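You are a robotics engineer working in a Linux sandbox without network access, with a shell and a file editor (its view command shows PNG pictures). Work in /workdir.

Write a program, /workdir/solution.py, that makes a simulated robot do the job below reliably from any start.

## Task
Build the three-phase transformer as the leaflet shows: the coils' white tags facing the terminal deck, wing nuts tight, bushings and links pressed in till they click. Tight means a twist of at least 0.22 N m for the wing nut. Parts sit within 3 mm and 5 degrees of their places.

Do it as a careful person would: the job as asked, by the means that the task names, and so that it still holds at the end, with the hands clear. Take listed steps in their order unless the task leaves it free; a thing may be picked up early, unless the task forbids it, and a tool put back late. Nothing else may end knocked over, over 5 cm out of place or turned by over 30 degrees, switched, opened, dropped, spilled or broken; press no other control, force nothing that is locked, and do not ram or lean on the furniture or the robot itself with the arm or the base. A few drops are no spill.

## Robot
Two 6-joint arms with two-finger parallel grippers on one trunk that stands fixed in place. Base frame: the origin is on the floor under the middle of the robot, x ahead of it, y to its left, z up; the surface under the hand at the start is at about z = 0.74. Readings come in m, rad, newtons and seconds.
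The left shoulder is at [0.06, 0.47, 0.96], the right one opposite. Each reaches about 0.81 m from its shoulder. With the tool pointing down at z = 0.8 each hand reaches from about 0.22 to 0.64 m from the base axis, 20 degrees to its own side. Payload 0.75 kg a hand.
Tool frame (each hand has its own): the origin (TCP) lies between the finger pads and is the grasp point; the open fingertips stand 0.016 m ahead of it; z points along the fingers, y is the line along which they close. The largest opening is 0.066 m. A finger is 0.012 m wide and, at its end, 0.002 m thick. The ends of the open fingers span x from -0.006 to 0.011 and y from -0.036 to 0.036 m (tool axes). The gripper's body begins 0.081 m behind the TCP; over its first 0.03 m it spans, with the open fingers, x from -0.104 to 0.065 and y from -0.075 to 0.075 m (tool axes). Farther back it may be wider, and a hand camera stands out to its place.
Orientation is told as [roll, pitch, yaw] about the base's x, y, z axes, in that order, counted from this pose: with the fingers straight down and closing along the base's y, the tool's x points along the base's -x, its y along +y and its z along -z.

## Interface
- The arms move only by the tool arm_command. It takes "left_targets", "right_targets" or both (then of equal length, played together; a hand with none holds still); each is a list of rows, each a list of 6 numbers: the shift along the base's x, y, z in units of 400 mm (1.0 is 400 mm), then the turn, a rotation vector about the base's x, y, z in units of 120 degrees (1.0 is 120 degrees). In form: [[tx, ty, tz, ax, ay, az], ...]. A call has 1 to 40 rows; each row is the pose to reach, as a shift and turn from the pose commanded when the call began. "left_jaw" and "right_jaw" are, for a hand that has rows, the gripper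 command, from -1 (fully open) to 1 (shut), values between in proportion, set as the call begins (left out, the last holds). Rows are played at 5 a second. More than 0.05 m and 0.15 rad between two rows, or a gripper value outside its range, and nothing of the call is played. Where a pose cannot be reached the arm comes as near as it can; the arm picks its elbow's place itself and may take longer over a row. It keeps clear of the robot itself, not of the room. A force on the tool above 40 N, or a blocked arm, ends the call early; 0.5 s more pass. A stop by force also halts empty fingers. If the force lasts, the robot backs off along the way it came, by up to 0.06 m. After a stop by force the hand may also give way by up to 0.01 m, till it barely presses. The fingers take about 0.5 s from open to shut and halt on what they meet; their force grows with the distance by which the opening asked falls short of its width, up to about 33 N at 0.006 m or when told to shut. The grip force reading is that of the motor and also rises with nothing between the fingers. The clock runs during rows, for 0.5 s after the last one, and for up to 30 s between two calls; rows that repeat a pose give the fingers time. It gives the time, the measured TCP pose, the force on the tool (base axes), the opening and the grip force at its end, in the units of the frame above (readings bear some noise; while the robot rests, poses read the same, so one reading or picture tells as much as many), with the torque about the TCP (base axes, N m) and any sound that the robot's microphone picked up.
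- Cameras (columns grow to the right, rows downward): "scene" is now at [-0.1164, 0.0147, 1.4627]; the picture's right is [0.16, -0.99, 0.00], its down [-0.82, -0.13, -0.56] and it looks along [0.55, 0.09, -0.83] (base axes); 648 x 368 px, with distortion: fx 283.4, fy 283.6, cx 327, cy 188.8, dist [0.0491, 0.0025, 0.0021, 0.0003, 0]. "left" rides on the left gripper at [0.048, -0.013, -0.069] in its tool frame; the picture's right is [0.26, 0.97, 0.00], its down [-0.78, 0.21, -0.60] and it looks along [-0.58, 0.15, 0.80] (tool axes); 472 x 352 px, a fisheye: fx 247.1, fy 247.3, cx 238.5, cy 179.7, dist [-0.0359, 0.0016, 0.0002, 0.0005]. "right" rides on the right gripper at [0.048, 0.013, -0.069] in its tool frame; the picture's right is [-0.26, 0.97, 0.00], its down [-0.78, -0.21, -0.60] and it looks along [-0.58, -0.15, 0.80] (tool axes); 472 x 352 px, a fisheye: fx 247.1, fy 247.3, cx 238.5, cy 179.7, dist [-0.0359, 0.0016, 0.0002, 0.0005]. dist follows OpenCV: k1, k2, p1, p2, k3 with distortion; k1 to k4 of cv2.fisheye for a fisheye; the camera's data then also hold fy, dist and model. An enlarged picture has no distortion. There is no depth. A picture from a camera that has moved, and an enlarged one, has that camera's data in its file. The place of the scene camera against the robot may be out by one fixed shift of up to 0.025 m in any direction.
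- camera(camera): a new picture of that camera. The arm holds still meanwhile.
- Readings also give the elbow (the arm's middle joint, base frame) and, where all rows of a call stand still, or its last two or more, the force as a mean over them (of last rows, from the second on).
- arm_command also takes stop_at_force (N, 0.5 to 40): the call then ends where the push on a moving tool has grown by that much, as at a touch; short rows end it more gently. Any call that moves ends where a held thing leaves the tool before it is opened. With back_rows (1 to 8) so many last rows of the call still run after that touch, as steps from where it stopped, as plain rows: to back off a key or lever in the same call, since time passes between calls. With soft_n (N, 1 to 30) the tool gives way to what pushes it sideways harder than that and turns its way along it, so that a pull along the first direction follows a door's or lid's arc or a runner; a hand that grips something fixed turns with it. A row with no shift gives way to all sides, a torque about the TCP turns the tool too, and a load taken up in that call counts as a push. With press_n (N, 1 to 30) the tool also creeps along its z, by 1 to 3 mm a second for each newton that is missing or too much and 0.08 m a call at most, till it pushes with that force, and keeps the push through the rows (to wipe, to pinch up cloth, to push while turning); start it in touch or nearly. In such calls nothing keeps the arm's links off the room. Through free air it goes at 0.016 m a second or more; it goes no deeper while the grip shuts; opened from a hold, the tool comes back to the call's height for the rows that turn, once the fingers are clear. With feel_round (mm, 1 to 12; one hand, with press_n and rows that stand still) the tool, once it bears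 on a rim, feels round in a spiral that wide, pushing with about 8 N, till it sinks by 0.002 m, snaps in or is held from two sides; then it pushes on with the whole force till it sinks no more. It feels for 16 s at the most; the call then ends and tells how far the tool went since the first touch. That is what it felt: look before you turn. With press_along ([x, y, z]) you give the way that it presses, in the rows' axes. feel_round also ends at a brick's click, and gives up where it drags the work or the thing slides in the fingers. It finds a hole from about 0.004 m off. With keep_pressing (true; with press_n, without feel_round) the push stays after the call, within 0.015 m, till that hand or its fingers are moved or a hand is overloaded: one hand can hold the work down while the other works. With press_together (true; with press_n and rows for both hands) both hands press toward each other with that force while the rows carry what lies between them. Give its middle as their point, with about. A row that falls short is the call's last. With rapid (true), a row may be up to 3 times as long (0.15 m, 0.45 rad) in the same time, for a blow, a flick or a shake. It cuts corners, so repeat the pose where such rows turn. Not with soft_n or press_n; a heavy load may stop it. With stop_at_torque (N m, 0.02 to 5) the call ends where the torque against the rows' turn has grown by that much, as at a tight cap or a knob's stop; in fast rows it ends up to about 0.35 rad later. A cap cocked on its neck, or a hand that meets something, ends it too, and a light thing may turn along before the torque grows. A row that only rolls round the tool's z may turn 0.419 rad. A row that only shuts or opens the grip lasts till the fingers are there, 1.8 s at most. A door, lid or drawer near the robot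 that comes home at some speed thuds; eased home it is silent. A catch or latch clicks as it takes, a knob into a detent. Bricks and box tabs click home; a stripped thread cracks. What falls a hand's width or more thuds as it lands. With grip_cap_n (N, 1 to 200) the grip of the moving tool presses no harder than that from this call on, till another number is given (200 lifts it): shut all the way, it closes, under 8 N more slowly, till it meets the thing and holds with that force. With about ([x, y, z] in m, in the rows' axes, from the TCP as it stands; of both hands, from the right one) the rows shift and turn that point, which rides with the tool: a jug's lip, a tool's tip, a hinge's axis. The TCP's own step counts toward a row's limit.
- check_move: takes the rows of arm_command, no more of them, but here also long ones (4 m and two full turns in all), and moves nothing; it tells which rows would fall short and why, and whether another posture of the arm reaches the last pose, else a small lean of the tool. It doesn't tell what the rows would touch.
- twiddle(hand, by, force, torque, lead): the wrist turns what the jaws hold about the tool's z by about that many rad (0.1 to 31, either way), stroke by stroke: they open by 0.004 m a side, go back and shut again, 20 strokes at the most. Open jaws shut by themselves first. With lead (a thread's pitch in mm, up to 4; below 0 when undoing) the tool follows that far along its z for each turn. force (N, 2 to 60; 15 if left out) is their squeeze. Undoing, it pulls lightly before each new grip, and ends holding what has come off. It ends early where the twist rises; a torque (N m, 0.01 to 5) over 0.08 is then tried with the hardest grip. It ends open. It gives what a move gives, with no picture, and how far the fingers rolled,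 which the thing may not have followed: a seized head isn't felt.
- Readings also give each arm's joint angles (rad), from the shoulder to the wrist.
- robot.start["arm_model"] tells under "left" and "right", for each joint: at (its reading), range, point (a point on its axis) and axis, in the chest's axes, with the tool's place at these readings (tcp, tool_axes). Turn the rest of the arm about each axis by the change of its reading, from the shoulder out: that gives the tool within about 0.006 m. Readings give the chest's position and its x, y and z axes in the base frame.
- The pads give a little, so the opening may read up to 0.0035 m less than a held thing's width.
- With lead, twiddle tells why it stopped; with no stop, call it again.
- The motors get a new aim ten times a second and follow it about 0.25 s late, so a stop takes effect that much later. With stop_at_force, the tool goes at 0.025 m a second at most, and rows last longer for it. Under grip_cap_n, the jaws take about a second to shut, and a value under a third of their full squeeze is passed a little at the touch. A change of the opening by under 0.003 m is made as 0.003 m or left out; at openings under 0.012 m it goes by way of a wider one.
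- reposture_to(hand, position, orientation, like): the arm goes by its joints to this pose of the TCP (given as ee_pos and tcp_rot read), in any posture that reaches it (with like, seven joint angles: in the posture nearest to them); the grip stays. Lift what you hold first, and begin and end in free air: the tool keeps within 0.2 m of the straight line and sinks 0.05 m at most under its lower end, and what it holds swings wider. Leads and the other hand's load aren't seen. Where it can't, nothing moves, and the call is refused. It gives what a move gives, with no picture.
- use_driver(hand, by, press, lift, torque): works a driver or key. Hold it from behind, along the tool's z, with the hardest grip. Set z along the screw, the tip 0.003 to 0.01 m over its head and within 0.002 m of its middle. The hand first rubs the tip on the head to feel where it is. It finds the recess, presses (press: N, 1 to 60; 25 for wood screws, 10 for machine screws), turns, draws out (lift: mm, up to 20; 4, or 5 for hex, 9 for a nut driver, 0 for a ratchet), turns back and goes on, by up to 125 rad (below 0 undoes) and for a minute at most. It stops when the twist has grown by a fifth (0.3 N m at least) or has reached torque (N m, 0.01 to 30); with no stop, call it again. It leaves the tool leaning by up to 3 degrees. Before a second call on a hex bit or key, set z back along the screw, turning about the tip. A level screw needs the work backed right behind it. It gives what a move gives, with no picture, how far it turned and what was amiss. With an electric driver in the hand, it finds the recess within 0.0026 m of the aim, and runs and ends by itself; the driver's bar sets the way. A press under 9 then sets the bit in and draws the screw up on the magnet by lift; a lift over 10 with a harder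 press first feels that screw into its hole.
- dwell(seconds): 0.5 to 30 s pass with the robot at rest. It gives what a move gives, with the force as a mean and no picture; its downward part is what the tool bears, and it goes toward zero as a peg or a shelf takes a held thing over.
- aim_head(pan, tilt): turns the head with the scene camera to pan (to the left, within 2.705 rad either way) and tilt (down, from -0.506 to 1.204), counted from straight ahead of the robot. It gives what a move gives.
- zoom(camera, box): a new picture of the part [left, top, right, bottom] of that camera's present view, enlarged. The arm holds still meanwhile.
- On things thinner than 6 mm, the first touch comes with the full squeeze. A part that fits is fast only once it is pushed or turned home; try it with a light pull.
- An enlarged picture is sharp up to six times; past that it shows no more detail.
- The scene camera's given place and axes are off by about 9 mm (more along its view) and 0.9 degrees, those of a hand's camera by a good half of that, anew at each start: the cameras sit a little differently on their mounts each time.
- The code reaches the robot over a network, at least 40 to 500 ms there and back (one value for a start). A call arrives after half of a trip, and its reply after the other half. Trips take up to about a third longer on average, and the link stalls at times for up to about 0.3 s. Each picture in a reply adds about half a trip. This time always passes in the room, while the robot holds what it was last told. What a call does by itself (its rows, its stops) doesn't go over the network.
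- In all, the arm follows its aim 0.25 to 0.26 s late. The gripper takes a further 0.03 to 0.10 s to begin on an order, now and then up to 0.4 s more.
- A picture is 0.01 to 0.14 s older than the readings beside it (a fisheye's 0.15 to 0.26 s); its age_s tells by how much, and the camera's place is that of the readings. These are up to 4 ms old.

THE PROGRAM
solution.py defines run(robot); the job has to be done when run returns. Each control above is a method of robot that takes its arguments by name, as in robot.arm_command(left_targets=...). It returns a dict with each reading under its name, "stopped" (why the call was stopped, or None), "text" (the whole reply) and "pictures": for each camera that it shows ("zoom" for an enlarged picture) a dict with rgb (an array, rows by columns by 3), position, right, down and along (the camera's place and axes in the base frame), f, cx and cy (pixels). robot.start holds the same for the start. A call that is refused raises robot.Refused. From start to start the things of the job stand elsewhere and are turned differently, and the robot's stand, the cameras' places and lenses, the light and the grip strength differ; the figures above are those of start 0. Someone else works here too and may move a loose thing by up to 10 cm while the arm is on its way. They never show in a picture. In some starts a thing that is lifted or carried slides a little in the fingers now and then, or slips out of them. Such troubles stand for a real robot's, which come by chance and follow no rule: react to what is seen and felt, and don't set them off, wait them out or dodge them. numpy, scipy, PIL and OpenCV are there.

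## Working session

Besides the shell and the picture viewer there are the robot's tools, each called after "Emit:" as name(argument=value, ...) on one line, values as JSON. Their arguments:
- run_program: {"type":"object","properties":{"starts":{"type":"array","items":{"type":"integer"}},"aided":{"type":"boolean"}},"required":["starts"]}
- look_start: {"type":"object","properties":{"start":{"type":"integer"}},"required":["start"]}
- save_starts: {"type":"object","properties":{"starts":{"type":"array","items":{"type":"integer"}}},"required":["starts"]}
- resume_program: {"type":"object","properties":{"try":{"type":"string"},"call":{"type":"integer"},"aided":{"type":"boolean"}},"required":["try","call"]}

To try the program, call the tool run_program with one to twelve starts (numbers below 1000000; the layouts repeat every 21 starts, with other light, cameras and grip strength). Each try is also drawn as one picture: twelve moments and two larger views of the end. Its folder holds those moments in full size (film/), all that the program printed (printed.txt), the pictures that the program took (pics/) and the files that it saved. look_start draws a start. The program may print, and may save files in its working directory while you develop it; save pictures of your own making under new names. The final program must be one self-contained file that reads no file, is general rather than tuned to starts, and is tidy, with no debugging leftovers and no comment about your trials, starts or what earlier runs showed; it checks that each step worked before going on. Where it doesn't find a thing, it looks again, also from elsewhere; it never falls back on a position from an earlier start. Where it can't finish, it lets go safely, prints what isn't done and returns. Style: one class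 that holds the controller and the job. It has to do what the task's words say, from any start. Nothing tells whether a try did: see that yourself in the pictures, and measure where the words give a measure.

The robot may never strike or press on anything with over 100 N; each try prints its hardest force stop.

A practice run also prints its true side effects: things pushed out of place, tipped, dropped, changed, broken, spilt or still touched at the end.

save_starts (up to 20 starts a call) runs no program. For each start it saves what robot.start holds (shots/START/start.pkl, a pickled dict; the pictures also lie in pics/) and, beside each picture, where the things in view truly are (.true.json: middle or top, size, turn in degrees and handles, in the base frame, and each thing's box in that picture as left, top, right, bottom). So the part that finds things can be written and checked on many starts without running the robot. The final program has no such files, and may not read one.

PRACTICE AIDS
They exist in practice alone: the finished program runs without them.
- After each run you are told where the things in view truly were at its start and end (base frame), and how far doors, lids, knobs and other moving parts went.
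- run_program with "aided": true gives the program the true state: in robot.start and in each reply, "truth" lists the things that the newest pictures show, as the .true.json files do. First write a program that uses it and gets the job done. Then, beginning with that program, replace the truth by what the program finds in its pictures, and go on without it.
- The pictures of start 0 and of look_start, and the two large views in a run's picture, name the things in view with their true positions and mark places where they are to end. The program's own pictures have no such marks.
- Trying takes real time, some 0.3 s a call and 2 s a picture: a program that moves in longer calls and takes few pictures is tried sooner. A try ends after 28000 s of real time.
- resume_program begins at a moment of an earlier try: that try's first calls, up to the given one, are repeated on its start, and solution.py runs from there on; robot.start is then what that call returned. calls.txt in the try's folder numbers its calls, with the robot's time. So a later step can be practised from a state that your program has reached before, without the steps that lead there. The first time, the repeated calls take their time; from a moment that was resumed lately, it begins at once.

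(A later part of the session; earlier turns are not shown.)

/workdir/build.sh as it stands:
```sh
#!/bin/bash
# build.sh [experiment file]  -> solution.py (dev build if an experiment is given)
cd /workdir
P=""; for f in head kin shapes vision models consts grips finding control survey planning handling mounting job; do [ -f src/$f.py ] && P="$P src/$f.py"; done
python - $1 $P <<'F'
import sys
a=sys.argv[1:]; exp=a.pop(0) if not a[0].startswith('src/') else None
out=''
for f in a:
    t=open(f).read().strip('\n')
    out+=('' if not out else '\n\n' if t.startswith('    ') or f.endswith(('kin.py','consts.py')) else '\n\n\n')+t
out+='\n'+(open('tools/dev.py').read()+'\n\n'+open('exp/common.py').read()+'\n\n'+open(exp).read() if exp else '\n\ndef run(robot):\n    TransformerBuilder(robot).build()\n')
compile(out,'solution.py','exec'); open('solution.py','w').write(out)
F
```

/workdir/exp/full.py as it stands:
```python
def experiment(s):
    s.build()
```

```bash
cd /workdir && cat src/survey.py src/job.py
```

```text
    # ------------------------------------------------------------ surveying the table

    def find_base(self):
        """Look for the base from the head, in several directions if need be."""
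        for pan in (0.0, 0.25, -0.25):
            self.call("aim_head", pan=pan, tilt=0.9)
            self.lenses = dict(self.lenses, scene=self.call("camera", camera="scene")["pictures"]["scene"])
            view = self.scene_view(np.array(list(product((0.36, 0.8), pan + np.array([-0.38, 0.38]), (TABLE, 0.85)))))
            eye, fits = view.where[:3, 3], []
            tries = [slide(view, BASE, pose((x, pan + y, TABLE)), 0.035)
                     for x, y in product(np.arange(0.44, 0.75, 0.06), np.arange(-0.27, 0.28, 0.06))]
            for where, _ in sorted(tries, key=lambda entry: -entry[1])[:5]:
                where = pose(eye + (where[:3, 3] - eye) * (TABLE - eye[2]) / (where[2, 3] - eye[2]))
                fits.append(refine([view], BASE, where, where, belief((30, 30, 1), (0.5, 0.5, 15)), (), (6, 5, 4, 3, 3)))
            best = max(fits, key=lambda fit: fit.support)
            if best.score > 0.55 and best.support > 150:
                self.base = pose((*best.where[:2, 3], TABLE), spin(2, turn_of(best.where)[2]))
                return True
        return False

    def calibrate(self):
        """Learn where the base stands and how far the arms' and the cameras' readings are out."""
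        if not (all(self.park(arm) for arm in self.arms) and self.find_base()):
            return False
        self.fixtures = [PLATFORM, (LEAFLET, self.base), (CLUTTER, pose())]
        for arm in self.arms:
            if not any(self.calibrate_lens(arm, opening) > least for opening, least in ((0.04, 0.8), (0.026, 0.8), (0.04, 0.6))):
                return False
        for arm in self.arms:
            if not (any(self.calibrate_arm(arm) for _ in range(3)) and self.park(arm)):
                return False
        self.fixtures = [PLATFORM, (LEAFLET, self.base)]
        view, where = self.scene_view(apply(self.base, BASE.corners * 1.4)), self.base
        for radius in (0.05, 0.012):
            where = slide(view, BASE, where, radius)[0]
        found = refine([view], BASE, where, where, belief(20, 0.9), (), (10, 8, 6, 4, 3, 3))
        self.scene_fix = self.base @ inverse(found.where)
        return found.score > 0.5

    def loose(self, kind=None):
        held = [arm.held for arm in self.arms]
        return [p for p in self.parts if p.seat is None and kind in (None, p.kind) and not any(p is h for h in held)]

    def missing(self, kind):
        return KIT[kind].count - sum(part.kind == kind for part in self.parts)

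    def forget(self, part):
        self.parts = [p for p in self.parts if p is not part]

    def gather(self, views):
        """Add the parts that these views show and that are not known yet."""
        for usual, kind in product((True, False), KIT):
            if self.missing(kind):
                others = self.blockers() + [(*fixture, 0.0) for fixture in self.fixtures if fixture[0] is not CLUTTER]
                false = [part for part in self.phantoms if part.kind == kind]
                for fit in seek(views, kind, self.missing(kind) + len(false), self.top, others,
                                KIT[kind].ups[:1] if usual else KIT[kind].ups):
                    disproved = sum(np.linalg.norm(middle_of(fit) - middle_of(part)) < 0.012
                                    and abs(fit.where[:3, 2] @ part.where[:3, 2]) > 0.9 for part in false)
                    if self.missing(kind) and disproved < 2 and fit.merit > 0.6 * usual:
                        self.parts.append(SimpleNamespace(kind=kind, where=fit.where, perch=None, seat=None))

    def survey(self):
        """Look over the whole table from the head and bring the list of loose parts up to date."""
        for arm in self.arms:
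            self.park(arm)
        views = [self.scene_view(np.array(list(product(xs, (y - 0.22, y + 0.22), (TABLE, TABLE + 0.06)))))
                 for xs in ((0.18, 0.52), (0.46, 0.82)) for y in (-0.51, -0.17, 0.17, 0.51)]
        if self.top is None:
            self.top = table_top(views)
        for part in self.loose():
            body, others, middle = SHAPES[part.kind], self.blockers(part), middle_of(part)
            view = max(views, key=lambda v: (v.size / 2 - np.abs(project(v, middle)[0] - v.size / 2)).min())
            found = refine([view], body, part.where, part.where, belief(3, 3), others, (6, 4, 3, 3))
            if found.score < 0.45 and found.count > 0.4 * len(outline(view, body, part.where).index):
                self.forget(part)
        self.gather(views)

    def search(self, kinds):
        """Look from the hands, behind the base first, till no part of these kinds is missing."""
        points = [apply(self.base, (0.075, y, 0)) for y in (-0.07, 0.07)]
        points += [np.array([x, y, TABLE]) for y in (-0.17, -0.44, 0.17, 0.44) for x in (0.62, 0.36)]
        known, self.fixtures = self.fixtures, self.fixtures + [(CLUTTER, pose())]
        for point in points:
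            if not any(map(self.missing, kinds)):
                break
            arm, other = sorted(self.arms, key=lambda arm: SIDE[arm.hand] * point[1])
            self.park(other)
            self.set_jaws(arm, WIDEST)
            postures = self.outlooks(arm, point, (-0.6, 0.7))
            slants = [unit((chain(arm.hand, q)[0] @ arm.lens)[:3, 3] - point)[2] for q in postures]
            if slants and self.travel(arm, postures[np.argmax(slants)], 0.025):
                self.gather([self.hand_view(arm, point + CUBE * (0.14, 0.15, 0))])
        self.fixtures = known
    # ------------------------------------------------------------ the job

    def inspect(self, place, part=None):
        """Look at a seat from the head and note the part that is on it; True if that part is well in its place."""
        kind, body, home = place.kind, SHAPES[place.kind], self.base @ place.where
        for arm in self.arms:
            self.park(arm)
        view = self.scene_view(apply(home, body.middle) + (body.reach + 0.02) * CUBE + place.rise / 2 * Z)
        others, prior = self.blockers(part), belief((0.8, 0.8, 4), (3, 3, 15))
        starts = [pose(height * Z, spin(2, yaw)) for height in np.arange(0, place.rise + 0.003, 0.005)
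                  for yaw in (np.arange(6) * np.pi / 6 if kind == "nut" else [0])]
        fits = [fit_part([view], kind, home @ start, home @ start, prior, others, (8, 6, 4, 3, 3)) for start in starts]
        found = max(fits, key=lambda fit: fit.score - 0.05 * ((fit.where - home)[2, 3] > 0.003))
        self.forget(part)
        if found.score < 0.45:
            return False
        error = offset(found.where, home, apply(home, body.middle))
        well = (np.linalg.norm(error[:3] * [1, 1, 0.6]) < 0.0025 and np.arccos(min(found.where[2, 2], 1)) < np.radians(4)
                and (len(place.copies) > 2 or abs(error[5]) < np.radians(3.8)) and (kind not in COILS or found.tag > 0.3))
        self.parts.append(SimpleNamespace(kind=kind, where=found.where, perch=place,
                                          seat=place if well and place.fast else None))
        return well and place.fast

    def carry_out(self, move, place=None):
        """Make a planned move, with the other arm out of the way; True if it ends on the seat."""
        for arm in self.arms:
            require(arm is move.arm or self.park(arm), "the other arm is in the way")
        if move.stroke is not None:
            self.slide_along(move)
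            return False
        if not self.pick(move):
            return False
        if move.release is None:
            self.set_down(move)
            return False
        try:
            {"nut": self.start_nut, "bushing": self.press_in, "link": self.press_in}.get(place.kind, self.slip_on)(move, place)
        finally:
            part = move.part
            if move.arm.held and np.linalg.norm((self.tool(move.arm) @ move.arm.grip - move.end)[:2, 3]) < 0.02:
                part.where, part.perch = self.tool(move.arm) @ move.arm.grip, place
                self.hoist(move.arm, self.lift_for(part))
                part.perch = None
        if place.kind == "nut":
            move.part.perch = place
            self.run_down(move.part, place)
        return True

    def free_hands(self):
        """Put down what the hands hold and draw them back."""
        for arm in self.arms:
            for attempt in (self.put_away, self.put_away, self.lower):
                with suppress(*self.troubles):
                    if arm.held:
                        attempt(arm)
            if not self.parked(arm) and self.base is not None:
                self.open_from(arm, self.tool(arm), arm.opening, None)
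                self.back_off(arm)

    def recover(self, place):
        """After a step has failed: empty the hands, and look again where everything is."""
        self.free_hands()
        self.survey()
        perched = [part for part in self.loose() if part.perch is place]
        if place and (perched or self.missing(place.kind)):
            self.inspect(place, *perched)

    def fill(self, place):
        """Bring a part to this seat and make it fast there, trying again in other ways if need be."""
        for _ in range(30):
            if any(part.seat is place for part in self.parts):
                return
            move = None
            try:
                if not self.loose(place.kind):
                    self.survey()
                    self.search([place.kind])
                move = self.next_move(place)
                require(move, "no part is within reach")
                if self.carry_out(move, place):
                    require(self.inspect(place, move.part), "the part does not sit right")
            except self.troubles as trouble:
                print(f"{place.kind}: {trouble}")
                if move and move.grip is not None:
                    self.doubts[move.part.kind][move.grip] += 1.0
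                self.recover(place)
        require(any(part.seat is place for part in self.parts), f"a {place.kind} could not be fitted")

    def review(self, kinds):
        """Look again at the fitted parts of these kinds, and put right any that was disturbed."""
        for part in [part for part in self.parts if part.seat and part.kind in kinds]:
            if not self.inspect(part.seat, part):
                self.fill(part.seat)

    def clear_base(self):
        """Move the parts to roomier places that would be hard to take once the build has grown."""
        for _ in range(12):
            hemmed = [part for part in self.loose() if part.kind != "rest" and self.hemmed_in(part)]
            move = next(filter(None, map(self.plan_shift, hemmed)), None)
            if move is None:
                return
            try:
                self.carry_out(move)
            except self.troubles as trouble:
                print(f"{move.part.kind}: {trouble}")
                self.recover(None)

    def build(self):
        try:
            require(self.calibrate(), "the base was not found")
            self.survey()
            self.search([kind for kind in KIT if kind != "rest"])
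            self.clear_base()
            for place in self.seats:
                if place.kind == "yoke":
                    self.review(COILS)
                self.fill(place)
            self.review(COILS + ("bushing", "link"))
        except self.troubles as trouble:
            print(f"Stopped: {trouble}")
            self.free_hands()
        for arm in self.arms:
            self.park(arm)
        left = [place.kind for place in self.open_seats()]
        print(f"Not done: {', '.join(left)}" if left else "The transformer is built.")
```

```bash
cd /workdir && cat src/handling.py
```

```text
    # ------------------------------------------------------------ picking up

    def sight_part(self, arm, part, radius):
        """Fit a loose part to a picture from the hand."""
        body, others, where = SHAPES[part.kind], self.blockers(part), part.where
        view = self.hand_view(arm, (apply(where, body.corners)[:, None] + (radius + 0.004) * CUBE).reshape(-1, 3))
        shifts = list(pose(spin(2, np.arange(6) * np.pi / 3) @ X * 0.4 * radius)) + [pose()]
        level = [(refine([view], body, start, lie, belief((8, 8, 0.3), (0.1, 0.1, 15)), others, (24, 16, 12, 8, 6)), lie)
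                 for lie in rocked(part.kind, where, (-0.2, 0.0, 0.2))
                 for start in [slide(view, body, lie, radius, others)[0]] + [shift @ lie for shift in shifts]]
        reaches = (6, 4, 3, 3) if part.kind == "yoke" else (12, 8, 6, 4, 3)
        return max((fit_part([view], part.kind, fit.where, lie, belief((8, 8, 2), (2, 2, 15)), others, reaches)
                    for fit, lie in sorted(level, key=lambda entry: -entry[0].score)[:3]), key=lambda fit: fit.score)

    def sight_load(self, arm):
        """Find how the held part sits in the fingers; False if the pictures don't show it there."""
        kind, body = arm.held.kind, SHAPES[arm.held.kind]
        frame = apply(self.tool(arm) @ arm.grip, body.middle + (body.corners - body.middle) * 1.3)
        views = [self.hand_view(arm, frame)] + ([self.scene_view(frame)] if kind == "yoke" else [])
        tool, others = self.tool(arm), self.blockers(arm.held)
        expected, reaches = tool @ arm.grip, (20, 14, 10, 7, 5, 4, 3)

        def fits_from(starts, pitch):
            prior = belief((4, 1, 4), (2, pitch, 2), tool[:3, :3])
            return [fit_part(views, kind, start, expected, prior, others, reaches) for start in starts]

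        def merit(fit):
            return fit.score - 0.6 * abs(turn_of(inverse(expected) @ fit.where) @ arm.grip[1, :3]) * (fit.score < 0.8)

        starts = [expected] + [slide(view, body, expected, 0.008, others)[0] for view in views]
        fits = fits_from(starts, 10) + fits_from(starts, 0.1)
        if max(map(merit, fits)) < 0.55:
            swung = [nudged(expected, np.r_[0, 0, 0, angle * tool[:3, 1]], apply(tool, 0.008 * Z))
                     for angle in (-0.5, -0.25, 0.25, 0.5)]
            fits += fits_from([slide(views[0], body, where, 0.008, others)[0] for where in swung], 10)
        best = max(fits, key=lambda fit: fit.score)
        found = best if best.where[:3, 2] @ expected[:3, 2] < 0 else max(fits, key=merit)
        unmoved = np.abs(apply(found.where - expected, body.corners)).max() < 0.002
        if found.where[:3, 2] @ expected[:3, 2] < 0 or found.score < (0.3 if unmoved else 0.4):
            return False
        arm.grip = inverse(tool) @ found.where
        return True

    def open_from(self, arm, tool, width, part):
        """Open the fingers wider than the width, by as much as the things round this tool pose leave room for."""
        spare = self.room(arm, solve_arm(arm.hand, tool), min(width + 0.008, WIDEST), self.things(part), 0.008)[0]
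        self.set_jaws(arm, min(width + 0.008 + max(spare, 0), WIDEST))

    def hoist(self, arm, height):
        """Raise the tool by that much."""
        top = self.tool(arm)[2, 3] + height
        for _ in range(3):
            if self.tool(arm)[2, 3] < top - 0.006:
                self.glide(arm, pose((top - self.tool(arm)[2, 3]) * Z) @ self.tool(arm), 0.008)
        require(self.tool(arm)[2, 3] > top - 0.012, "the hand did not rise")

    def approach(self, move):
        """Bring the fingers to the part by sight; returns the tool's goal, or None if the plan does not fit how it lies."""
        arm, part, planned = move.arm, move.part, move.part.where
        middle = middle_of(part)
        require(self.travel(arm, solve_arm(arm.hand, move.take @ pose(-STAND_OFF * Z))), "no way to the part")
        for radius, back in ((0.015, 0.02), (0.004, 0.0)):
            found = self.sight_part(arm, part, radius)
            if found.score < (0.4 if back else 0.15):
                self.phantoms.append(part)
                self.look_round(arm, part)
                return None
            part.where = found.where if found.score > 0.4 else part.where
            change = offset(part.where, planned, middle)
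            if move.grip is None and part.kind in TURNED and abs(planned[2, 2]) > 0.9:
                change[5] = 0.0
            if (np.abs(change) > (0.007, 0.007, 0.007, 0.3, 0.3, 0.15)).any():
                return None
            goal = nudged(move.take, change * [1, 1, 1, 0, 0, 1], middle)
            require(self.glide(arm, goal @ pose(-back * Z), 0.008), "the hand was stopped on its way in")
        return goal

    def look_round(self, arm, part):
        """Seek a part that does not lie as was thought in a wider picture from the hand."""
        self.forget(part)
        self.gather([self.hand_view(arm, middle_of(part) + CUBE * (0.09, 0.09, 0.03))])
        require(not self.missing(part.kind), "the part is not where it was thought to be")

    def find_again(self, arm, part, expected, radius):
        """Note where a part lies that the hand has just left."""
        part.where = expected
        found = self.sight_part(arm, part, radius)
        part.where = found.where
        if found.score < 0.4:
            self.look_round(arm, part)

    def slide_along(self, move):
        """Press the fingertips on a part's top and slide it over the table, leading by as much as the soft arm lags."""
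        arm, part, force = move.arm, move.part, 10 + 0.8 * WEIGHTS.get(move.part.kind, 0.0)
        self.set_jaws(arm, move.width)
        goal = self.approach(move)
        if goal is None:
            return
        goal, aim, lead = pose(-0.002 * Z) @ goal, np.zeros(3), np.zeros(3)
        self.glide(arm, goal, touching=True)
        drag = 0.2 * (force + WEIGHTS.get(part.kind, 0.0)) * unit(move.stroke)
        for step in [*np.linspace(0, move.stroke, int(np.linalg.norm(move.stroke) / 0.009) + 2), move.stroke]:
            path, aim = solve_arm(arm.hand, pose(np.linspace(aim, step + lead, 4)[1:]) @ goal), step + lead
            pull = drag @ jacobian(arm.hand, path[0])[:3] / STIFFNESS * step.any()
            stopped = self.follow(arm, list(path + pull), press=force, touching=True, rest=0)
            lag = step + (goal - self.tool(arm))[:3, 3]
            lead += 0.7 * lag * [1, 1, 0]
            if stopped or lag[2] > 0.006 or np.linalg.norm(lead) > 0.06:
                break
        for share in (1.0, 0.001):
            self.follow(arm, [self.joints(arm)], press=share * force, touching=True)
        moved = pose((self.tool(arm) - goal)[:3, 3] * [1, 1, 0])
        self.hoist(arm, 0.015 + max(-self.height(arm, goal), 0))
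        self.back_off(arm)
        self.find_again(arm, part, moved @ part.where, 0.025)

    def pick(self, move):
        """Take and lift a part as planned; False if it lies otherwise than the plan thought."""
        arm, part, planned = move.arm, move.part, move.part.where
        middle = SHAPES[part.kind].middle
        self.open_from(arm, move.take, move.width + 2 * abs(move.aside), part)
        goal = self.approach(move)
        if goal is None:
            return False
        if np.linalg.norm((goal - self.tool(arm))[:3, 3]) > 0.003:
            self.glide(arm, goal, touching=True)
        grip, wanted = inverse(self.tool(arm)) @ part.where, inverse(move.take @ pose(-move.aside * Y)) @ planned
        grip[1, 3] += (apply(wanted, middle) - apply(grip, middle))[1]
        self.set_jaws(arm, 0.0)
        slack = 0.005 if move.grip is None else 0.0
        require(max(move.width - 0.0045 - slack, 0.002) < arm.opening < move.width + 0.003 + slack, "the grip is not sound")
        arm.held, arm.grip, arm.hold = part, grip, arm.opening
        if not self.threaded(part):
            self.hoist(arm, self.lift_for(part))
        part.perch = None
        require(self.sight_load(arm) or move.release is None, "the part does not sit right in the fingers")
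        return True

    # ------------------------------------------------------------ setting down

    @staticmethod
    def tool_for(arm, where, tool, copies):
        """The tool pose near the given one that brings the held part to this pose, or to one that looks the same."""
        twist = (inverse(where) @ tool @ arm.grip)[:2, :2]
        yaw, step = np.arctan2(twist[1, 0] - twist[0, 1], np.trace(twist)), 2 * np.pi / len(copies)
        yaw = yaw if len(copies) > 2 else np.round(yaw / step) * step
        return where @ pose(rotation=spin(2, yaw)) @ inverse(arm.grip)

    def let_go(self, arm):
        """Open the fingers and draw back along them."""
        part, tool = arm.held, self.tool(arm)
        part.where, arm.held = tool @ arm.grip, None
        self.open_from(arm, tool, arm.opening + 0.002, part)
        self.back_off(arm)

    def back_off(self, arm):
        return any(self.glide(arm, self.tool(arm) @ pose(-share * STAND_OFF * Z), 0.008) for share in (1, 0.6))

    def set_down(self, move):
        """Put the held part on the table where the plan wants it."""
        arm, part = move.arm, move.part
        goal = self.tool_for(arm, move.end, move.put, KIT[part.kind].copies)
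        if np.isinf(self.crowding(arm, self.things(part), pose(0.003 * Z) @ goal, move.width)):
            goal = move.put
        hover, now = solve_arm(arm.hand, pose(LIFT * Z) @ goal), self.joints(arm)
        if hover[1] < now[1] and self.overtaxed(arm, now, 0.3):
            hover = shoulder_held(arm.hand, hover, now[1])
        require(self.travel(arm, hover), "no way to the free place")
        self.sight_load(arm)
        lowest = apply(goal @ arm.grip, SHAPES[part.kind].corners)[:, 2].min() - TABLE
        goal = pose(-min(lowest, self.room(arm, solve_arm(arm.hand, goal), arm.opening, [], 0.001)[1] + 0.001) * Z) @ goal
        self.glide(arm, pose(0.006 * Z) @ goal)
        self.glide(arm, pose(-0.001 * Z) @ goal, 0.003, touching=True)
        strayed = (self.tool(arm) - goal)[:3, 3] * [1, 1, 0]
        self.let_go(arm)
        self.find_again(arm, part, pose(strayed) @ move.end, 0.015)

    def put_away(self, arm):
        """Get rid of what the hand holds by putting it on a free place, upright or the way it hangs."""
        part = arm.held
        part.where = self.tool(arm) @ arm.grip
        move = SimpleNamespace(part=part, arm=arm, take=self.tool(arm), width=arm.opening, aside=0.0)
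        ups = [spin(2, yaw) @ up for up in KIT[part.kind].ups for yaw in np.arange(24) * np.pi / 12
               if yaw == 0 or part.kind in TURNED or np.isclose(yaw, np.pi)]
        ups.sort(key=lambda up: -up @ part.where[2, :3])
        lies = [resting(part.kind, up, Z, 0.0) for up in ups[:3]]
        require(any(self.choose_spot(move, lie) for lie in lies + [part.where]), "no room to put the part down")
        self.set_down(move)

    def lower(self, arm):
        """Bring what the hand holds straight down on whatever lies under it, and let it go there."""
        tool, things, load = self.tool(arm), self.things(), apply(arm.grip, skin_of(arm.held.kind))
        for depth in np.arange(0, 0.4, 0.003):
            below = solve_arm(arm.hand, pose(-depth * Z) @ tool)
            if min(self.room(arm, below, arm.opening, things, 0.001, load)) < -0.002:
                break
        self.glide(arm, pose(-depth * Z) @ tool, 0.006, touching=True)
        self.let_go(arm)
```

```bash
cd /workdir && cat src/mounting.py
```

```text
    # ------------------------------------------------------------ putting parts on the base

    def sight_seat(self, arm, place):
        """The base's pose as the hand's camera sees it round this seat."""
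        middle = apply(self.base @ place.where, (0, 0, place.mouth / 2 - 0.015))
        view = self.hand_view(arm, middle + 0.38 * np.linalg.norm(middle - (self.tool(arm) @ arm.lens)[:3, 3]) * CUBE)
        found = refine([view], BASE, self.base, self.base, belief(1.5, 0.5), self.blockers(BASE), (12, 9, 6, 4, 3, 3))
        return found.where if found.score > 0.4 and found.support > 25 else self.base

    def height(self, arm, goal):
        return self.tool(arm)[2, 3] - goal[2, 3]

    def clicked(self, heard):
        """Whether, after so many sounds, something has snapped home and not popped out again."""
        since = "".join(self.sounds[heard:]).split("pop")[-1]
        return "snap" in since or "click" in since

    def press(self, arm, goal, forces, floor=-1.0):
        """Bear down over the goal with these forces in turn; True once the part snaps or sinks below the floor."""
        aim, heard = goal.copy(), len(self.sounds)
        for force in forces:
            aim[:2, 3] += np.clip(0.5 * (goal - self.tool(arm))[:2, 3], -0.0006, 0.0006)
            aim[2, 3] = self.tool(arm)[2, 3]
            stopped = self.follow(arm, [solve_arm(arm.hand, aim)], press=force, touching=True, rest=2)
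            home = self.height(arm, goal) < floor or self.clicked(heard)
            if home or stopped:
                break
        for share in (0.5, 0.01):
            self.follow(arm, [self.joints(arm)], press=share * force, touching=True, rest=0)
        return home

    def thread(self, move, place, depth, tried=0):
        """Get the held part that deep into the mouth of its seat; returns the tool's pose with the part fully home."""
        arm, way = move.arm, move.release.where
        put = pose(-move.release.gap * Z) @ move.put
        goal = self.tool_for(arm, self.base @ way, put, place.copies)
        if self.height(arm, goal) < place.mouth and np.linalg.norm((goal - self.tool(arm))[:2, 3]) < 0.012:
            return goal
        heavy = self.overtaxed(arm, solve_arm(arm.hand, pose(place.rise * Z) @ goal), 0.3)
        inward = unit((SHOULDER[arm.hand] - goal[:3, 3]) * [1, 1, 0]) * heavy
        hover = pose((place.rise + HOVER) * Z + 0.007 * inward) @ goal
        require(self.travel(arm, solve_arm(arm.hand, hover)), "no way to the seat")
        if heavy or place.rise > place.mouth:
            require(self.sight_load(arm), "the part does not sit right in the fingers")
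            goal = self.tool_for(arm, self.base @ way, put, place.copies)
        for attempt in range(tried, tried + 9):
            self.glide(arm, pose((place.mouth + 0.007) * Z + 0.002 * inward) @ goal, 0.006)
            require(self.sight_load(arm), "the part does not sit right in the fingers")
            goal = self.tool_for(arm, self.sight_seat(arm, place) @ way, put, place.copies)
            spread = (0.0014 if place.kind == "link" else 0.0007) * np.sqrt(max(attempt - 1, 0))
            aside = pose(spin(2, 2.4 * attempt) @ X * spread * (1, 0.7, 0))
            for _ in range(3):
                require(self.glide(arm, pose((place.mouth + 0.003) * Z) @ aside @ goal, 0.005), "the seat is out of reach")
                if np.linalg.norm((aside @ goal - self.tool(arm))[:2, 3]) < 0.0009:
                    break
            self.glide(arm, pose((place.mouth - depth - 0.002) * Z) @ aside @ goal, 0.003, touching=True)
            floor = place.mouth - depth
            if self.height(arm, goal) < floor or self.press(arm, aside @ goal, (3, 6), floor):
                return goal
        raise RuntimeError("the part does not go in")

    def slip_on(self, move, place):
        """Lower a ring, a coil or the yoke onto the limbs as far as the hand can go, and let it go."""
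        arm, gap = move.arm, move.release.gap
        goal = self.thread(move, place, min(0.005, place.mouth - gap - 0.002))
        self.glide(arm, pose((gap + 0.001) * Z) @ goal, 0.005, touching=True)
        floor = min(gap + 0.005, place.mouth - 0.003)
        require(self.height(arm, goal) < floor or self.press(arm, goal, (3, 6), floor)
                or self.height(arm, goal) < place.mouth - 0.01, "the part does not slide down")
        self.let_go(arm)

    def press_in(self, move, place):
        """Press a bushing or a link home till it clicks, and let it go; a link that does not click is drawn out again."""
        arm, heard = move.arm, len(self.sounds)
        for tried, most in enumerate((25, 28, 31) if place.kind == "link" else (28,)):
            if tried:
                self.hoist(arm, place.rise + HOVER)
            goal = self.thread(move, place, 0.003, tried)
            if not self.clicked(heard):
                self.press(arm, goal, np.arange(4, most + 1, 3))
            place.fast = self.clicked(heard)
            if place.fast:
                break
        require(place.fast or place.kind == "bushing", "the part does not click")
        self.let_go(arm)

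    # ------------------------------------------------------------ wing nuts

    def swing(self, arm, tool, pivot, angle):
        """Tool poses that turn this one about the upright through the pivot by the angle, or as far as the arm can."""
        tools, things = [tool], self.things()
        while (len(tools) - 1) * 0.07 < abs(angle):
            ahead = nudged(tools[-1], np.r_[0, 0, 0, 0, 0, np.sign(angle) * 0.07], pivot)
            step = np.abs(solve_arm(arm.hand, ahead) - solve_arm(arm.hand, tools[-1])).max()
            if (awkwardness(arm.hand, np.array([ahead, pose(0.025 * Z) @ ahead])).max() > 1.2 or step > 0.4
                    or self.room(arm, solve_arm(arm.hand, ahead), 0.046, things, 0.002)[0] < 0):
                break
            tools.append(ahead)
        return tools

    def start_nut(self, move, place):
        """Set a wing nut on its stud and give it a first turn."""
        arm, pivot = move.arm, (self.base @ place.where)[:3, 3]
        move.put = self.swing(arm, pose(0.005 * Z) @ move.put, pivot, 0.7)[-1]
        goal = self.thread(move, place, 0.002)
        start = pose((self.height(arm, goal) - 0.002) * Z) @ goal
        self.follow(arm, list(solve_arm(arm.hand, np.array(self.swing(arm, start, pivot, -1.6)))), touching=True)
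        self.let_go(arm)

    def best_stroke(self, nut, pivot):
        """The arm, headings and tool poses of the longest clockwise stroke of the fingers round a nut."""
        things, offers = self.things(nut), []
        for arm, tilt, rise, flip in product(self.arms, np.radians(np.arange(30, 60, 5)), (0, 0.4), (0, np.pi)):
            radial = np.arctan2(*(pivot - SHOULDER[arm.hand])[1::-1])
            turns = np.radians(np.arange(78, -79, -6))
            tools = (pose(pivot + 0.015 * Z, aimed(radial + turns, np.minimum(tilt + rise * np.abs(turns), 1.25))
                          @ spin(2, flip)) @ pose((-0.0025, 0, -0.004)))
            q = solve_arm(arm.hand, tools)
            costs = awkwardness(arm.hand, tools, 0.06)
            good = np.isfinite(costs) & (q[:, 2] - ELBOW_SET > 0.38)
            for i in np.nonzero(good)[0]:
                good[i] = self.room(arm, q[i], 0.048, things, 0.002)[0] > 0
            joined = good[1:] & good[:-1] & (np.abs(np.diff(q, axis=0)).max(1) < 0.6)
            run = max(np.split(np.arange(len(turns)), np.nonzero(~joined)[0] + 1), key=len)
            if len(run) > 3:
                offers.append((min(len(run), 22) - 3 * costs[run].mean() - 8 * rise - 2 * tilt - flip, arm,
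                               radial + turns[run], tools[run]))
        require(offers, "the nut is out of reach")
        return max(offers, key=lambda offer: offer[0])[1:]

    def sight_nut(self, arm, nut):
        """Find the turn and the height of a nut on its stud; True if the hand's camera shows it."""
        view, others = self.hand_view(arm, middle_of(nut) + 0.022 * CUBE), self.blockers(nut)
        starts = [nut.where @ pose(rotation=spin(2, yaw)) for yaw in np.arange(8) * np.pi / 8]
        found = max((fit_part([view], "nut", start, start, belief((1, 1, 2), (1, 1, 20)), others, (24, 16, 10, 6, 4, 3))
                     for start in starts), key=lambda fit: fit.score)
        if found.score > 0.4:
            nut.where = found.where
        return found.score > 0.4

    def twist(self, arm, pivot):
        """The twist with which the hand turns what it grips clockwise about the upright through the pivot."""
        return (arm.torque + np.cross(self.tool(arm)[:3, 3] - pivot, arm.force))[2]

    def stroke(self, arm, tools, pivot, low):
        """Grip the nut and turn it through these tool poses, in short steps if it is low; True if it resists as tight."""
        self.set_jaws(arm, 0.0)
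        ahead, stopped = list(solve_arm(arm.hand, tools[1:])), None
        while ahead and not stopped and self.twist(arm, pivot) < TIGHT:
            count = 1 if self.twist(arm, pivot) > 0.17 else 2 if low else 7
            stopped, ahead = self.follow(arm, ahead[:count], touching=True), ahead[count:]
        tight = self.twist(arm, pivot) > TIGHT - 0.03 and abs(self.height(arm, tools[0])) < 0.004
        self.set_jaws(arm, 0.048)
        return tight

    def run_down(self, nut, place):
        """Turn a nut that sits on its stud down, stroke by stroke, till it is tight."""
        pivot = (self.base @ place.where)[:3, 3]
        arm, headings, sweep = self.best_stroke(nut, pivot)
        for other in self.arms:
            require(other is arm or self.park(other), "the other arm is in the way")
        self.set_jaws(arm, 0.048)
        over = pose(0.025 * Z) @ sweep[len(sweep) // 2]
        require(self.travel(arm, solve_arm(arm.hand, over)) and self.glide(arm, pose(-0.017 * Z) @ over, 0.008),
                "no way to the nut")
        turned, lost, tight = 0.0, 0, False
        while turned < 24 * np.pi:
            lost = 0 if self.sight_nut(arm, nut) else lost + 1
            require(lost < 3, "the nut is not on its stud")
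            height = np.clip(nut.where[2, 3] - pivot[2], 0, 0.006)
            place.fast = tight and height < 0.0025
            if place.fast:
                break
            tools = pose((0.6 * height + 0.0005) * Z) @ sweep
            wings = wrap(2 * (np.arctan2(nut.where[1, 0], nut.where[0, 0]) - headings)) / 2
            first = np.argmin((wings[:-3] > -1.25) & (wings[:-3] < -0.35))
            at = np.argmin(np.linalg.norm(tools - self.tool(arm), axis=(1, 2)))
            back = tools[np.linspace(at, first, abs(at - first) + 1).round().astype(int)]
            self.follow(arm, list(solve_arm(arm.hand, pose(0.006 * Z) @ back)), rest=0)
            tight = self.settle(arm, tools[first], 0.002) and self.stroke(arm, tools[first:], pivot, height < 0.0025)
            turned += max(headings[first] - headings[-1], 1.0)
        self.glide(arm, pose(0.025 * Z) @ self.tool(arm), 0.008)
        require(place.fast, "the nut does not come tight")
```

```bash
cd /workdir && ./build.sh exp/full.py && python -c "import ast;ast.parse(open('solution.py').read())" && cp -r src src_ctx10
```

```text
(no output)
```

Emit:
run_program(starts=[0,3,5,6], aided=true)

```text
start 0: the program ran to its end; ended at 2422 s after 1329 calls; force stops 0; side effects: none; picture: runs/027_start0/film.png
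truly, at the start (base frame, m): end ring middle [0.421, 0.236, 0.745], turned 22.0 degrees; inner coil middle [0.503, 0.188, 0.772], turned 63.0 degrees; yellow outer coil middle [0.601, 0.123, 0.768], turned -165.0 degrees; end ring middle [0.351, 0.111, 0.745], turned 70.0 degrees; inner coil middle [0.625, 0.268, 0.772], turned 170.0 degrees; green outer coil middle [0.544, 0.402, 0.768], turned -27.0 degrees; end ring middle [0.505, 0.278, 0.745], turned -84.0 degrees; inner coil middle [0.452, 0.415, 0.772], turned -179.0 degrees; red outer coil middle [0.641, -0.012, 0.768], turned 44.0 degrees; top yoke middle [0.526, -0.48, 0.75], turned 83.0 degrees; plug-in bushing middle [0.629, -0.204, 0.753], turned -85.0 degrees; plug-in bushing middle [0.537, -0.317, 0.753], turned 82.0 degrees; plug-in bushing middle [0.37, -0.125, 0.753], turned 18.0 degrees; wing nut middle [0.623, -0.274, 0.748], turned -82.0 degrees; star link middle [0.598, -0.411, 0.747], turned -17.0 degrees; wing nut middle [0.362, -0.442, 0.748], turned -126.0 degrees
truly, at the end (base frame, m): end ring middle [0.57, -0.013, 0.779], turned -113.0 degrees; inner coil middle [0.571, -0.08, 0.817], turned 93.0 degrees; yellow outer coil middle [0.569, -0.012, 0.813], turned -90.0 degrees; end ring middle [0.57, -0.08, 0.779], turned -36.0 degrees; inner coil middle [0.57, -0.148, 0.817], turned 141.0 degrees; green outer coil middle [0.57, -0.08, 0.813], turned -91.0 degrees; end ring middle [0.57, -0.149, 0.779], turned -174.0 degrees; inner coil middle [0.57, -0.013, 0.817], turned -14.0 degrees; red outer coil middle [0.641, -0.012, 0.768], turned 44.0 degrees; top yoke middle [0.57, -0.08, 0.862], turned 90.0 degrees; plug-in bushing middle [0.506, -0.148, 0.789], turned -98.0 degrees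; plug-in bushing middle [0.506, -0.08, 0.789], turned 165.0 degrees; plug-in bushing middle [0.506, -0.012, 0.789], turned 167.0 degrees; wing nut middle [0.57, -0.012, 0.884], turned 106.0 degrees; star link middle [0.472, -0.046, 0.78], turned 91.0 degrees; wing nut middle [0.57, -0.148, 0.884], turned -177.0 degrees
yellow: the part slipped out of the fingers
yellow: the part slipped out of the fingers
red: no part is within reach
red: no part is within reach
red: no part is within reach
red: no part is within reach
Not done: red

start 3: the program ran to its end; ended at 2321 s after 1352 calls; force stops 0; side effects: none; picture: runs/027_start3/film.png
truly, at the start (base frame, m): end ring middle [0.374, 0.116, 0.745], turned 35.0 degrees; inner coil middle [0.67, 0.032, 0.772], turned 35.0 degrees; yellow outer coil middle [0.677, 0.157, 0.768], turned -71.0 degrees; end ring middle [0.538, 0.371, 0.745], turned 15.0 degrees; inner coil middle [0.461, -0.136, 0.772], turned 9.0 degrees; green outer coil middle [0.666, 0.345, 0.768], turned -114.0 degrees; end ring middle [0.441, 0.218, 0.745], turned 153.0 degrees; inner coil middle [0.506, 0.082, 0.772], turned 7.0 degrees; red outer coil middle [0.533, 0.195, 0.768], turned -109.0 degrees; top yoke middle [0.623, -0.464, 0.75], turned 10.0 degrees; plug-in bushing middle [0.42, -0.387, 0.753], turned 173.0 degrees; plug-in bushing middle [0.585, -0.554, 0.753], turned -85.0 degrees; plug-in bushing middle [0.671, -0.32, 0.753], turned 30.0 degrees; wing nut middle [0.369, -0.474, 0.748], turned -99.0 degrees; star link middle [0.536, -0.309, 0.747], turned -12.0 degrees; wing nut middle [0.423, -0.058, 0.748], turned -144.0 degrees
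truly, at the end (base frame, m): end ring middle [0.62, -0.13, 0.779], turned 6.0 degrees; inner coil middle [0.619, -0.198, 0.817], turned 114.0 degrees; yellow outer coil middle [0.62, -0.061, 0.813], turned -91.0 degrees; end ring middle [0.62, -0.062, 0.779], turned -135.0 degrees; inner coil middle [0.619, -0.13, 0.817], turned 84.0 degrees; green outer coil middle [0.619, -0.129, 0.813], turned -91.0 degrees; end ring middle [0.62, -0.198, 0.779], turned 64.0 degrees; inner coil middle [0.62, -0.061, 0.817], turned -21.0 degrees; red outer coil middle [0.619, -0.198, 0.813], turned -90.0 degrees; top yoke middle [0.62, -0.13, 0.862], turned 90.0 degrees; plug-in bushing middle [0.556, -0.13, 0.789], turned 151.0 degrees; plug-in bushing middle [0.556, -0.062, 0.789], turned 165.0 degrees; plug-in bushing middle [0.556, -0.198, 0.789], turned -91.0 degrees; wing nut middle [0.62, -0.198, 0.884], turned 151.0 degrees; star link middle [0.522, -0.096, 0.78], turned 91.0 degrees; wing nut middle [0.62, -0.062, 0.884], turned 99.0 degrees
link: the part does not go in
The transformer is built.

start 5: the program ran to its end; ended at 2149 s after 1171 calls; force stops 0; side effects: none; picture: runs/027_start5/film.png
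truly, at the start (base frame, m): end ring middle [0.299, 0.331, 0.745], turned 130.0 degrees; inner coil middle [0.422, 0.01, 0.772], turned 5.0 degrees; yellow outer coil middle [0.71, 0.253, 0.768], turned 18.0 degrees; end ring middle [0.587, 0.267, 0.745], turned -119.0 degrees; inner coil middle [0.576, 0.16, 0.772], turned 54.0 degrees; green outer coil middle [0.462, 0.163, 0.768], turned -140.0 degrees; end ring middle [0.524, 0.457, 0.745], turned -20.0 degrees; inner coil middle [0.693, 0.356, 0.772], turned -63.0 degrees; red outer coil middle [0.354, -0.015, 0.768], turned 84.0 degrees; top yoke middle [0.281, -0.473, 0.75], turned 46.0 degrees; plug-in bushing middle [0.427, -0.09, 0.753], turned 56.0 degrees; plug-in bushing middle [0.412, -0.21, 0.753], turned -149.0 degrees; plug-in bushing middle [0.325, -0.125, 0.753], turned 119.0 degrees; wing nut middle [0.539, -0.415, 0.748], turned -152.0 degrees; star link middle [0.607, -0.278, 0.747], turned -109.0 degrees; wing nut middle [0.509, -0.209, 0.748], turned -34.0 degrees
truly, at the end (base frame, m): end ring middle [0.57, 0.038, 0.779], turned 176.0 degrees; inner coil middle [0.57, -0.03, 0.817], turned 6.0 degrees; yellow outer coil middle [0.57, 0.039, 0.813], turned -91.0 degrees; end ring middle [0.57, -0.098, 0.779], turned -64.0 degrees; inner coil middle [0.57, 0.039, 0.817], turned 76.0 degrees; green outer coil middle [0.569, -0.031, 0.813], turned -88.0 degrees; end ring middle [0.57, -0.031, 0.779], turned 161.0 degrees; inner coil middle [0.569, -0.099, 0.817], turned -58.0 degrees; red outer coil middle [0.569, -0.098, 0.813], turned -90.0 degrees; top yoke middle [0.57, -0.03, 0.862], turned -89.0 degrees; plug-in bushing middle [0.506, -0.098, 0.789], turned 165.0 degrees;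 plug-in bushing middle [0.506, 0.038, 0.789], turned -156.0 degrees; plug-in bushing middle [0.506, -0.03, 0.789], turned -180.0 degrees; wing nut middle [0.57, 0.038, 0.884], turned 115.0 degrees; star link middle [0.472, 0.004, 0.78], turned 91.0 degrees; wing nut middle [0.57, -0.098, 0.884], turned 175.0 degrees
yellow: no way to the free place
The transformer is built.

start 6: the program ran to its end; ended at 2127 s after 1321 calls; force stops 0; side effects: none; picture: runs/027_start6/film.png
truly, at the start (base frame, m): end ring middle [0.486, 0.285, 0.745], turned -78.0 degrees; inner coil middle [0.446, 0.203, 0.772], turned -80.0 degrees; yellow outer coil middle [0.58, 0.331, 0.768], turned 9.0 degrees; end ring middle [0.351, 0.214, 0.745], turned -120.0 degrees; inner coil middle [0.686, 0.483, 0.772], turned -142.0 degrees; green outer coil middle [0.769, 0.315, 0.768], turned -158.0 degrees; end ring middle [0.223, 0.289, 0.745], turned -96.0 degrees; inner coil middle [0.473, 0.432, 0.772], turned 119.0 degrees; red outer coil middle [0.368, -0.024, 0.768], turned 92.0 degrees; top yoke middle [0.644, -0.144, 0.75], turned 95.0 degrees; plug-in bushing middle [0.615, 0.179, 0.753], turned 176.0 degrees; plug-in bushing middle [0.511, -0.241, 0.753], turned -117.0 degrees; plug-in bushing middle [0.501, -0.156, 0.753], turned 104.0 degrees; wing nut middle [0.369, 0.056, 0.748], turned 142.0 degrees; star link middle [0.364, -0.237, 0.747], turned -14.0 degrees; wing nut middle [0.669, -0.27, 0.748], turned -26.0 degrees
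truly, at the end (base frame, m): end ring middle [0.57, 0.088, 0.779], turned -78.0 degrees; inner coil middle [0.569, 0.088, 0.817], turned 39.0 degrees; yellow outer coil middle [0.569, 0.088, 0.813], turned -89.0 degrees; end ring middle [0.57, 0.02, 0.779], turned 165.0 degrees; inner coil middle [0.569, -0.048, 0.817], turned -144.0 degrees; green outer coil middle [0.57, 0.019, 0.813], turned -89.0 degrees; end ring middle [0.57, -0.048, 0.779], turned -65.0 degrees; inner coil middle [0.569, 0.02, 0.817], turned -123.0 degrees; red outer coil middle [0.569, -0.049, 0.813], turned -89.0 degrees; top yoke middle [0.395, 0.214, 0.752], turned 29.0 degrees; plug-in bushing middle [0.506, -0.048, 0.789], turned -179.0 degrees; plug-in bushing middle [0.506, 0.088, 0.789], turned -148.0 degrees; plug-in bushing middle [0.506, 0.02, 0.789], turned -164.0 degrees; wing nut middle [0.369, 0.056, 0.748], turned 142.0 degrees; star link middle [0.472, -0.014, 0.78], turned 91.0 degrees; wing nut middle [0.334, -0.143, 0.748], turned -147.0 degrees
green: no way to the free place
green: no way to the free place
green: no way to the free place
yoke: the part does not sit right in the fingers
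yoke: the part does not go in
yoke: the hand did not rise
Not done: yoke, nut, nut
```

```bash
cd /workdir && python tools/rep.py 027 2>&1 | cut -c1-220 | head -150
```

```text
027_start0 Ryel rin ok rin ok v rin ok v inn ok inn ok v inn ok v gre ok yel [322:heard: thud', 'the held thing left the tool; ] 
  <322 v100 TROUBLE yellow: the part slipped out of the fingers> Ryel [343:the held thing left the tool; ] 
  <343 v111 TROUBLE yellow: the part slipped out of the fingers> v yel ok 
  <393 v131 TROUBLE red: no part is within reach> Sred Sred 
  <429 v145 TROUBLE red: no part is within reach> 
  <440 v153 TROUBLE red: no part is within reach> 
  <448 v161 TROUBLE red: no part is within reach> 
  <456 v169 GAVE UP red dev: enough tries> ok ok yok ok nut [644:the held thing left the tool; ] [683:the held thing left the tool; ] ok nut ok bus ok bus ok v bus ok lin ok lin ok ok ok ok ok ok ok ok 
  <1329 v314 TROUBLE Not done: red> | 2416s real 2115
027_start3 rin ok v rin ok v rin ok inn ok inn ok Rinn inn ok v v gre ok Ryel yel ok v red ok ok ok ok Syok Syok Ryok yok ok nut [591:the held thing left the tool; ] [638:the held thing left the tool; ] ok v nut ok bus o
  <1270 v257 TROUBLE link: the part does not go in> lin ok lin ok ok ok ok ok ok ok ok ok 
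  <1352 v287 TROUBLE The transformer is built.> | 2316s real 1881
027_start5 rin ok rin 
  <83 v32 TROUBLE look round ring> rin ok v rin ok inn ok inn ok inn ok gre ok v v [260:the arm was blocked; ] 
  <260 v83 TROUBLE yellow: no way to the free place> [261:the arm was blocked; ] [262:the arm was blocked; ] 
  <262 v83 TROUBLE lower> yel v v yel ok v red ok ok ok ok yok ok nut [671:the held thing left the tool; ] ok nut ok bus ok bus ok bus ok lin ok lin ok ok ok ok ok ok ok ok ok 
  <1171 v241 TROUBLE The transformer is built.> | 2142s real 1759
027_start6 Syok Syok Rnut Syok rin ok rin ok v rin ok inn ok inn ok inn ok Rgre 
  <311 v87 TROUBLE green: no way to the free place> 
  <311 v87 TROUBLE lower> Rgre 
  <335 v98 TROUBLE green: no way to the free place> 
  <335 v98 TROUBLE lower> Rgre 
  <358 v109 TROUBLE green: no way to the free place> gre ok yel ok v red ok ok ok ok Syok Syok Syok Syok Syok Syok yok 
  <585 v166 TROUBLE yoke: the part does not sit right in the fingers> yok yok yok yok 
  <736 v214 TROUBLE yoke: the part does not go in> yok 
  <773 v234 TROUBLE yoke: the hand did not rise> 
  <792 v246 INSPECT yoke False 0.31 [0. 0. 0.] [0. 0. 0.] []> Ryok Ryok Ryok Ryok Ryok Ryok Ryok Ryok Ryok Ryok Ryok Ryok Ryok Ryok Ryok Ryok Ryok 
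  <1076 v361 TROUBLE look round yoke> Ryok 
  <1095 v369 GAVE UP yoke a yoke could not be fitted> bus ok bus ok v bus ok v lin ok lin ok ok ok ok ok ok ok ok ok 
  <1321 v423 TROUBLE Not done: yoke, nut, nut> | 2121s real 1923
```

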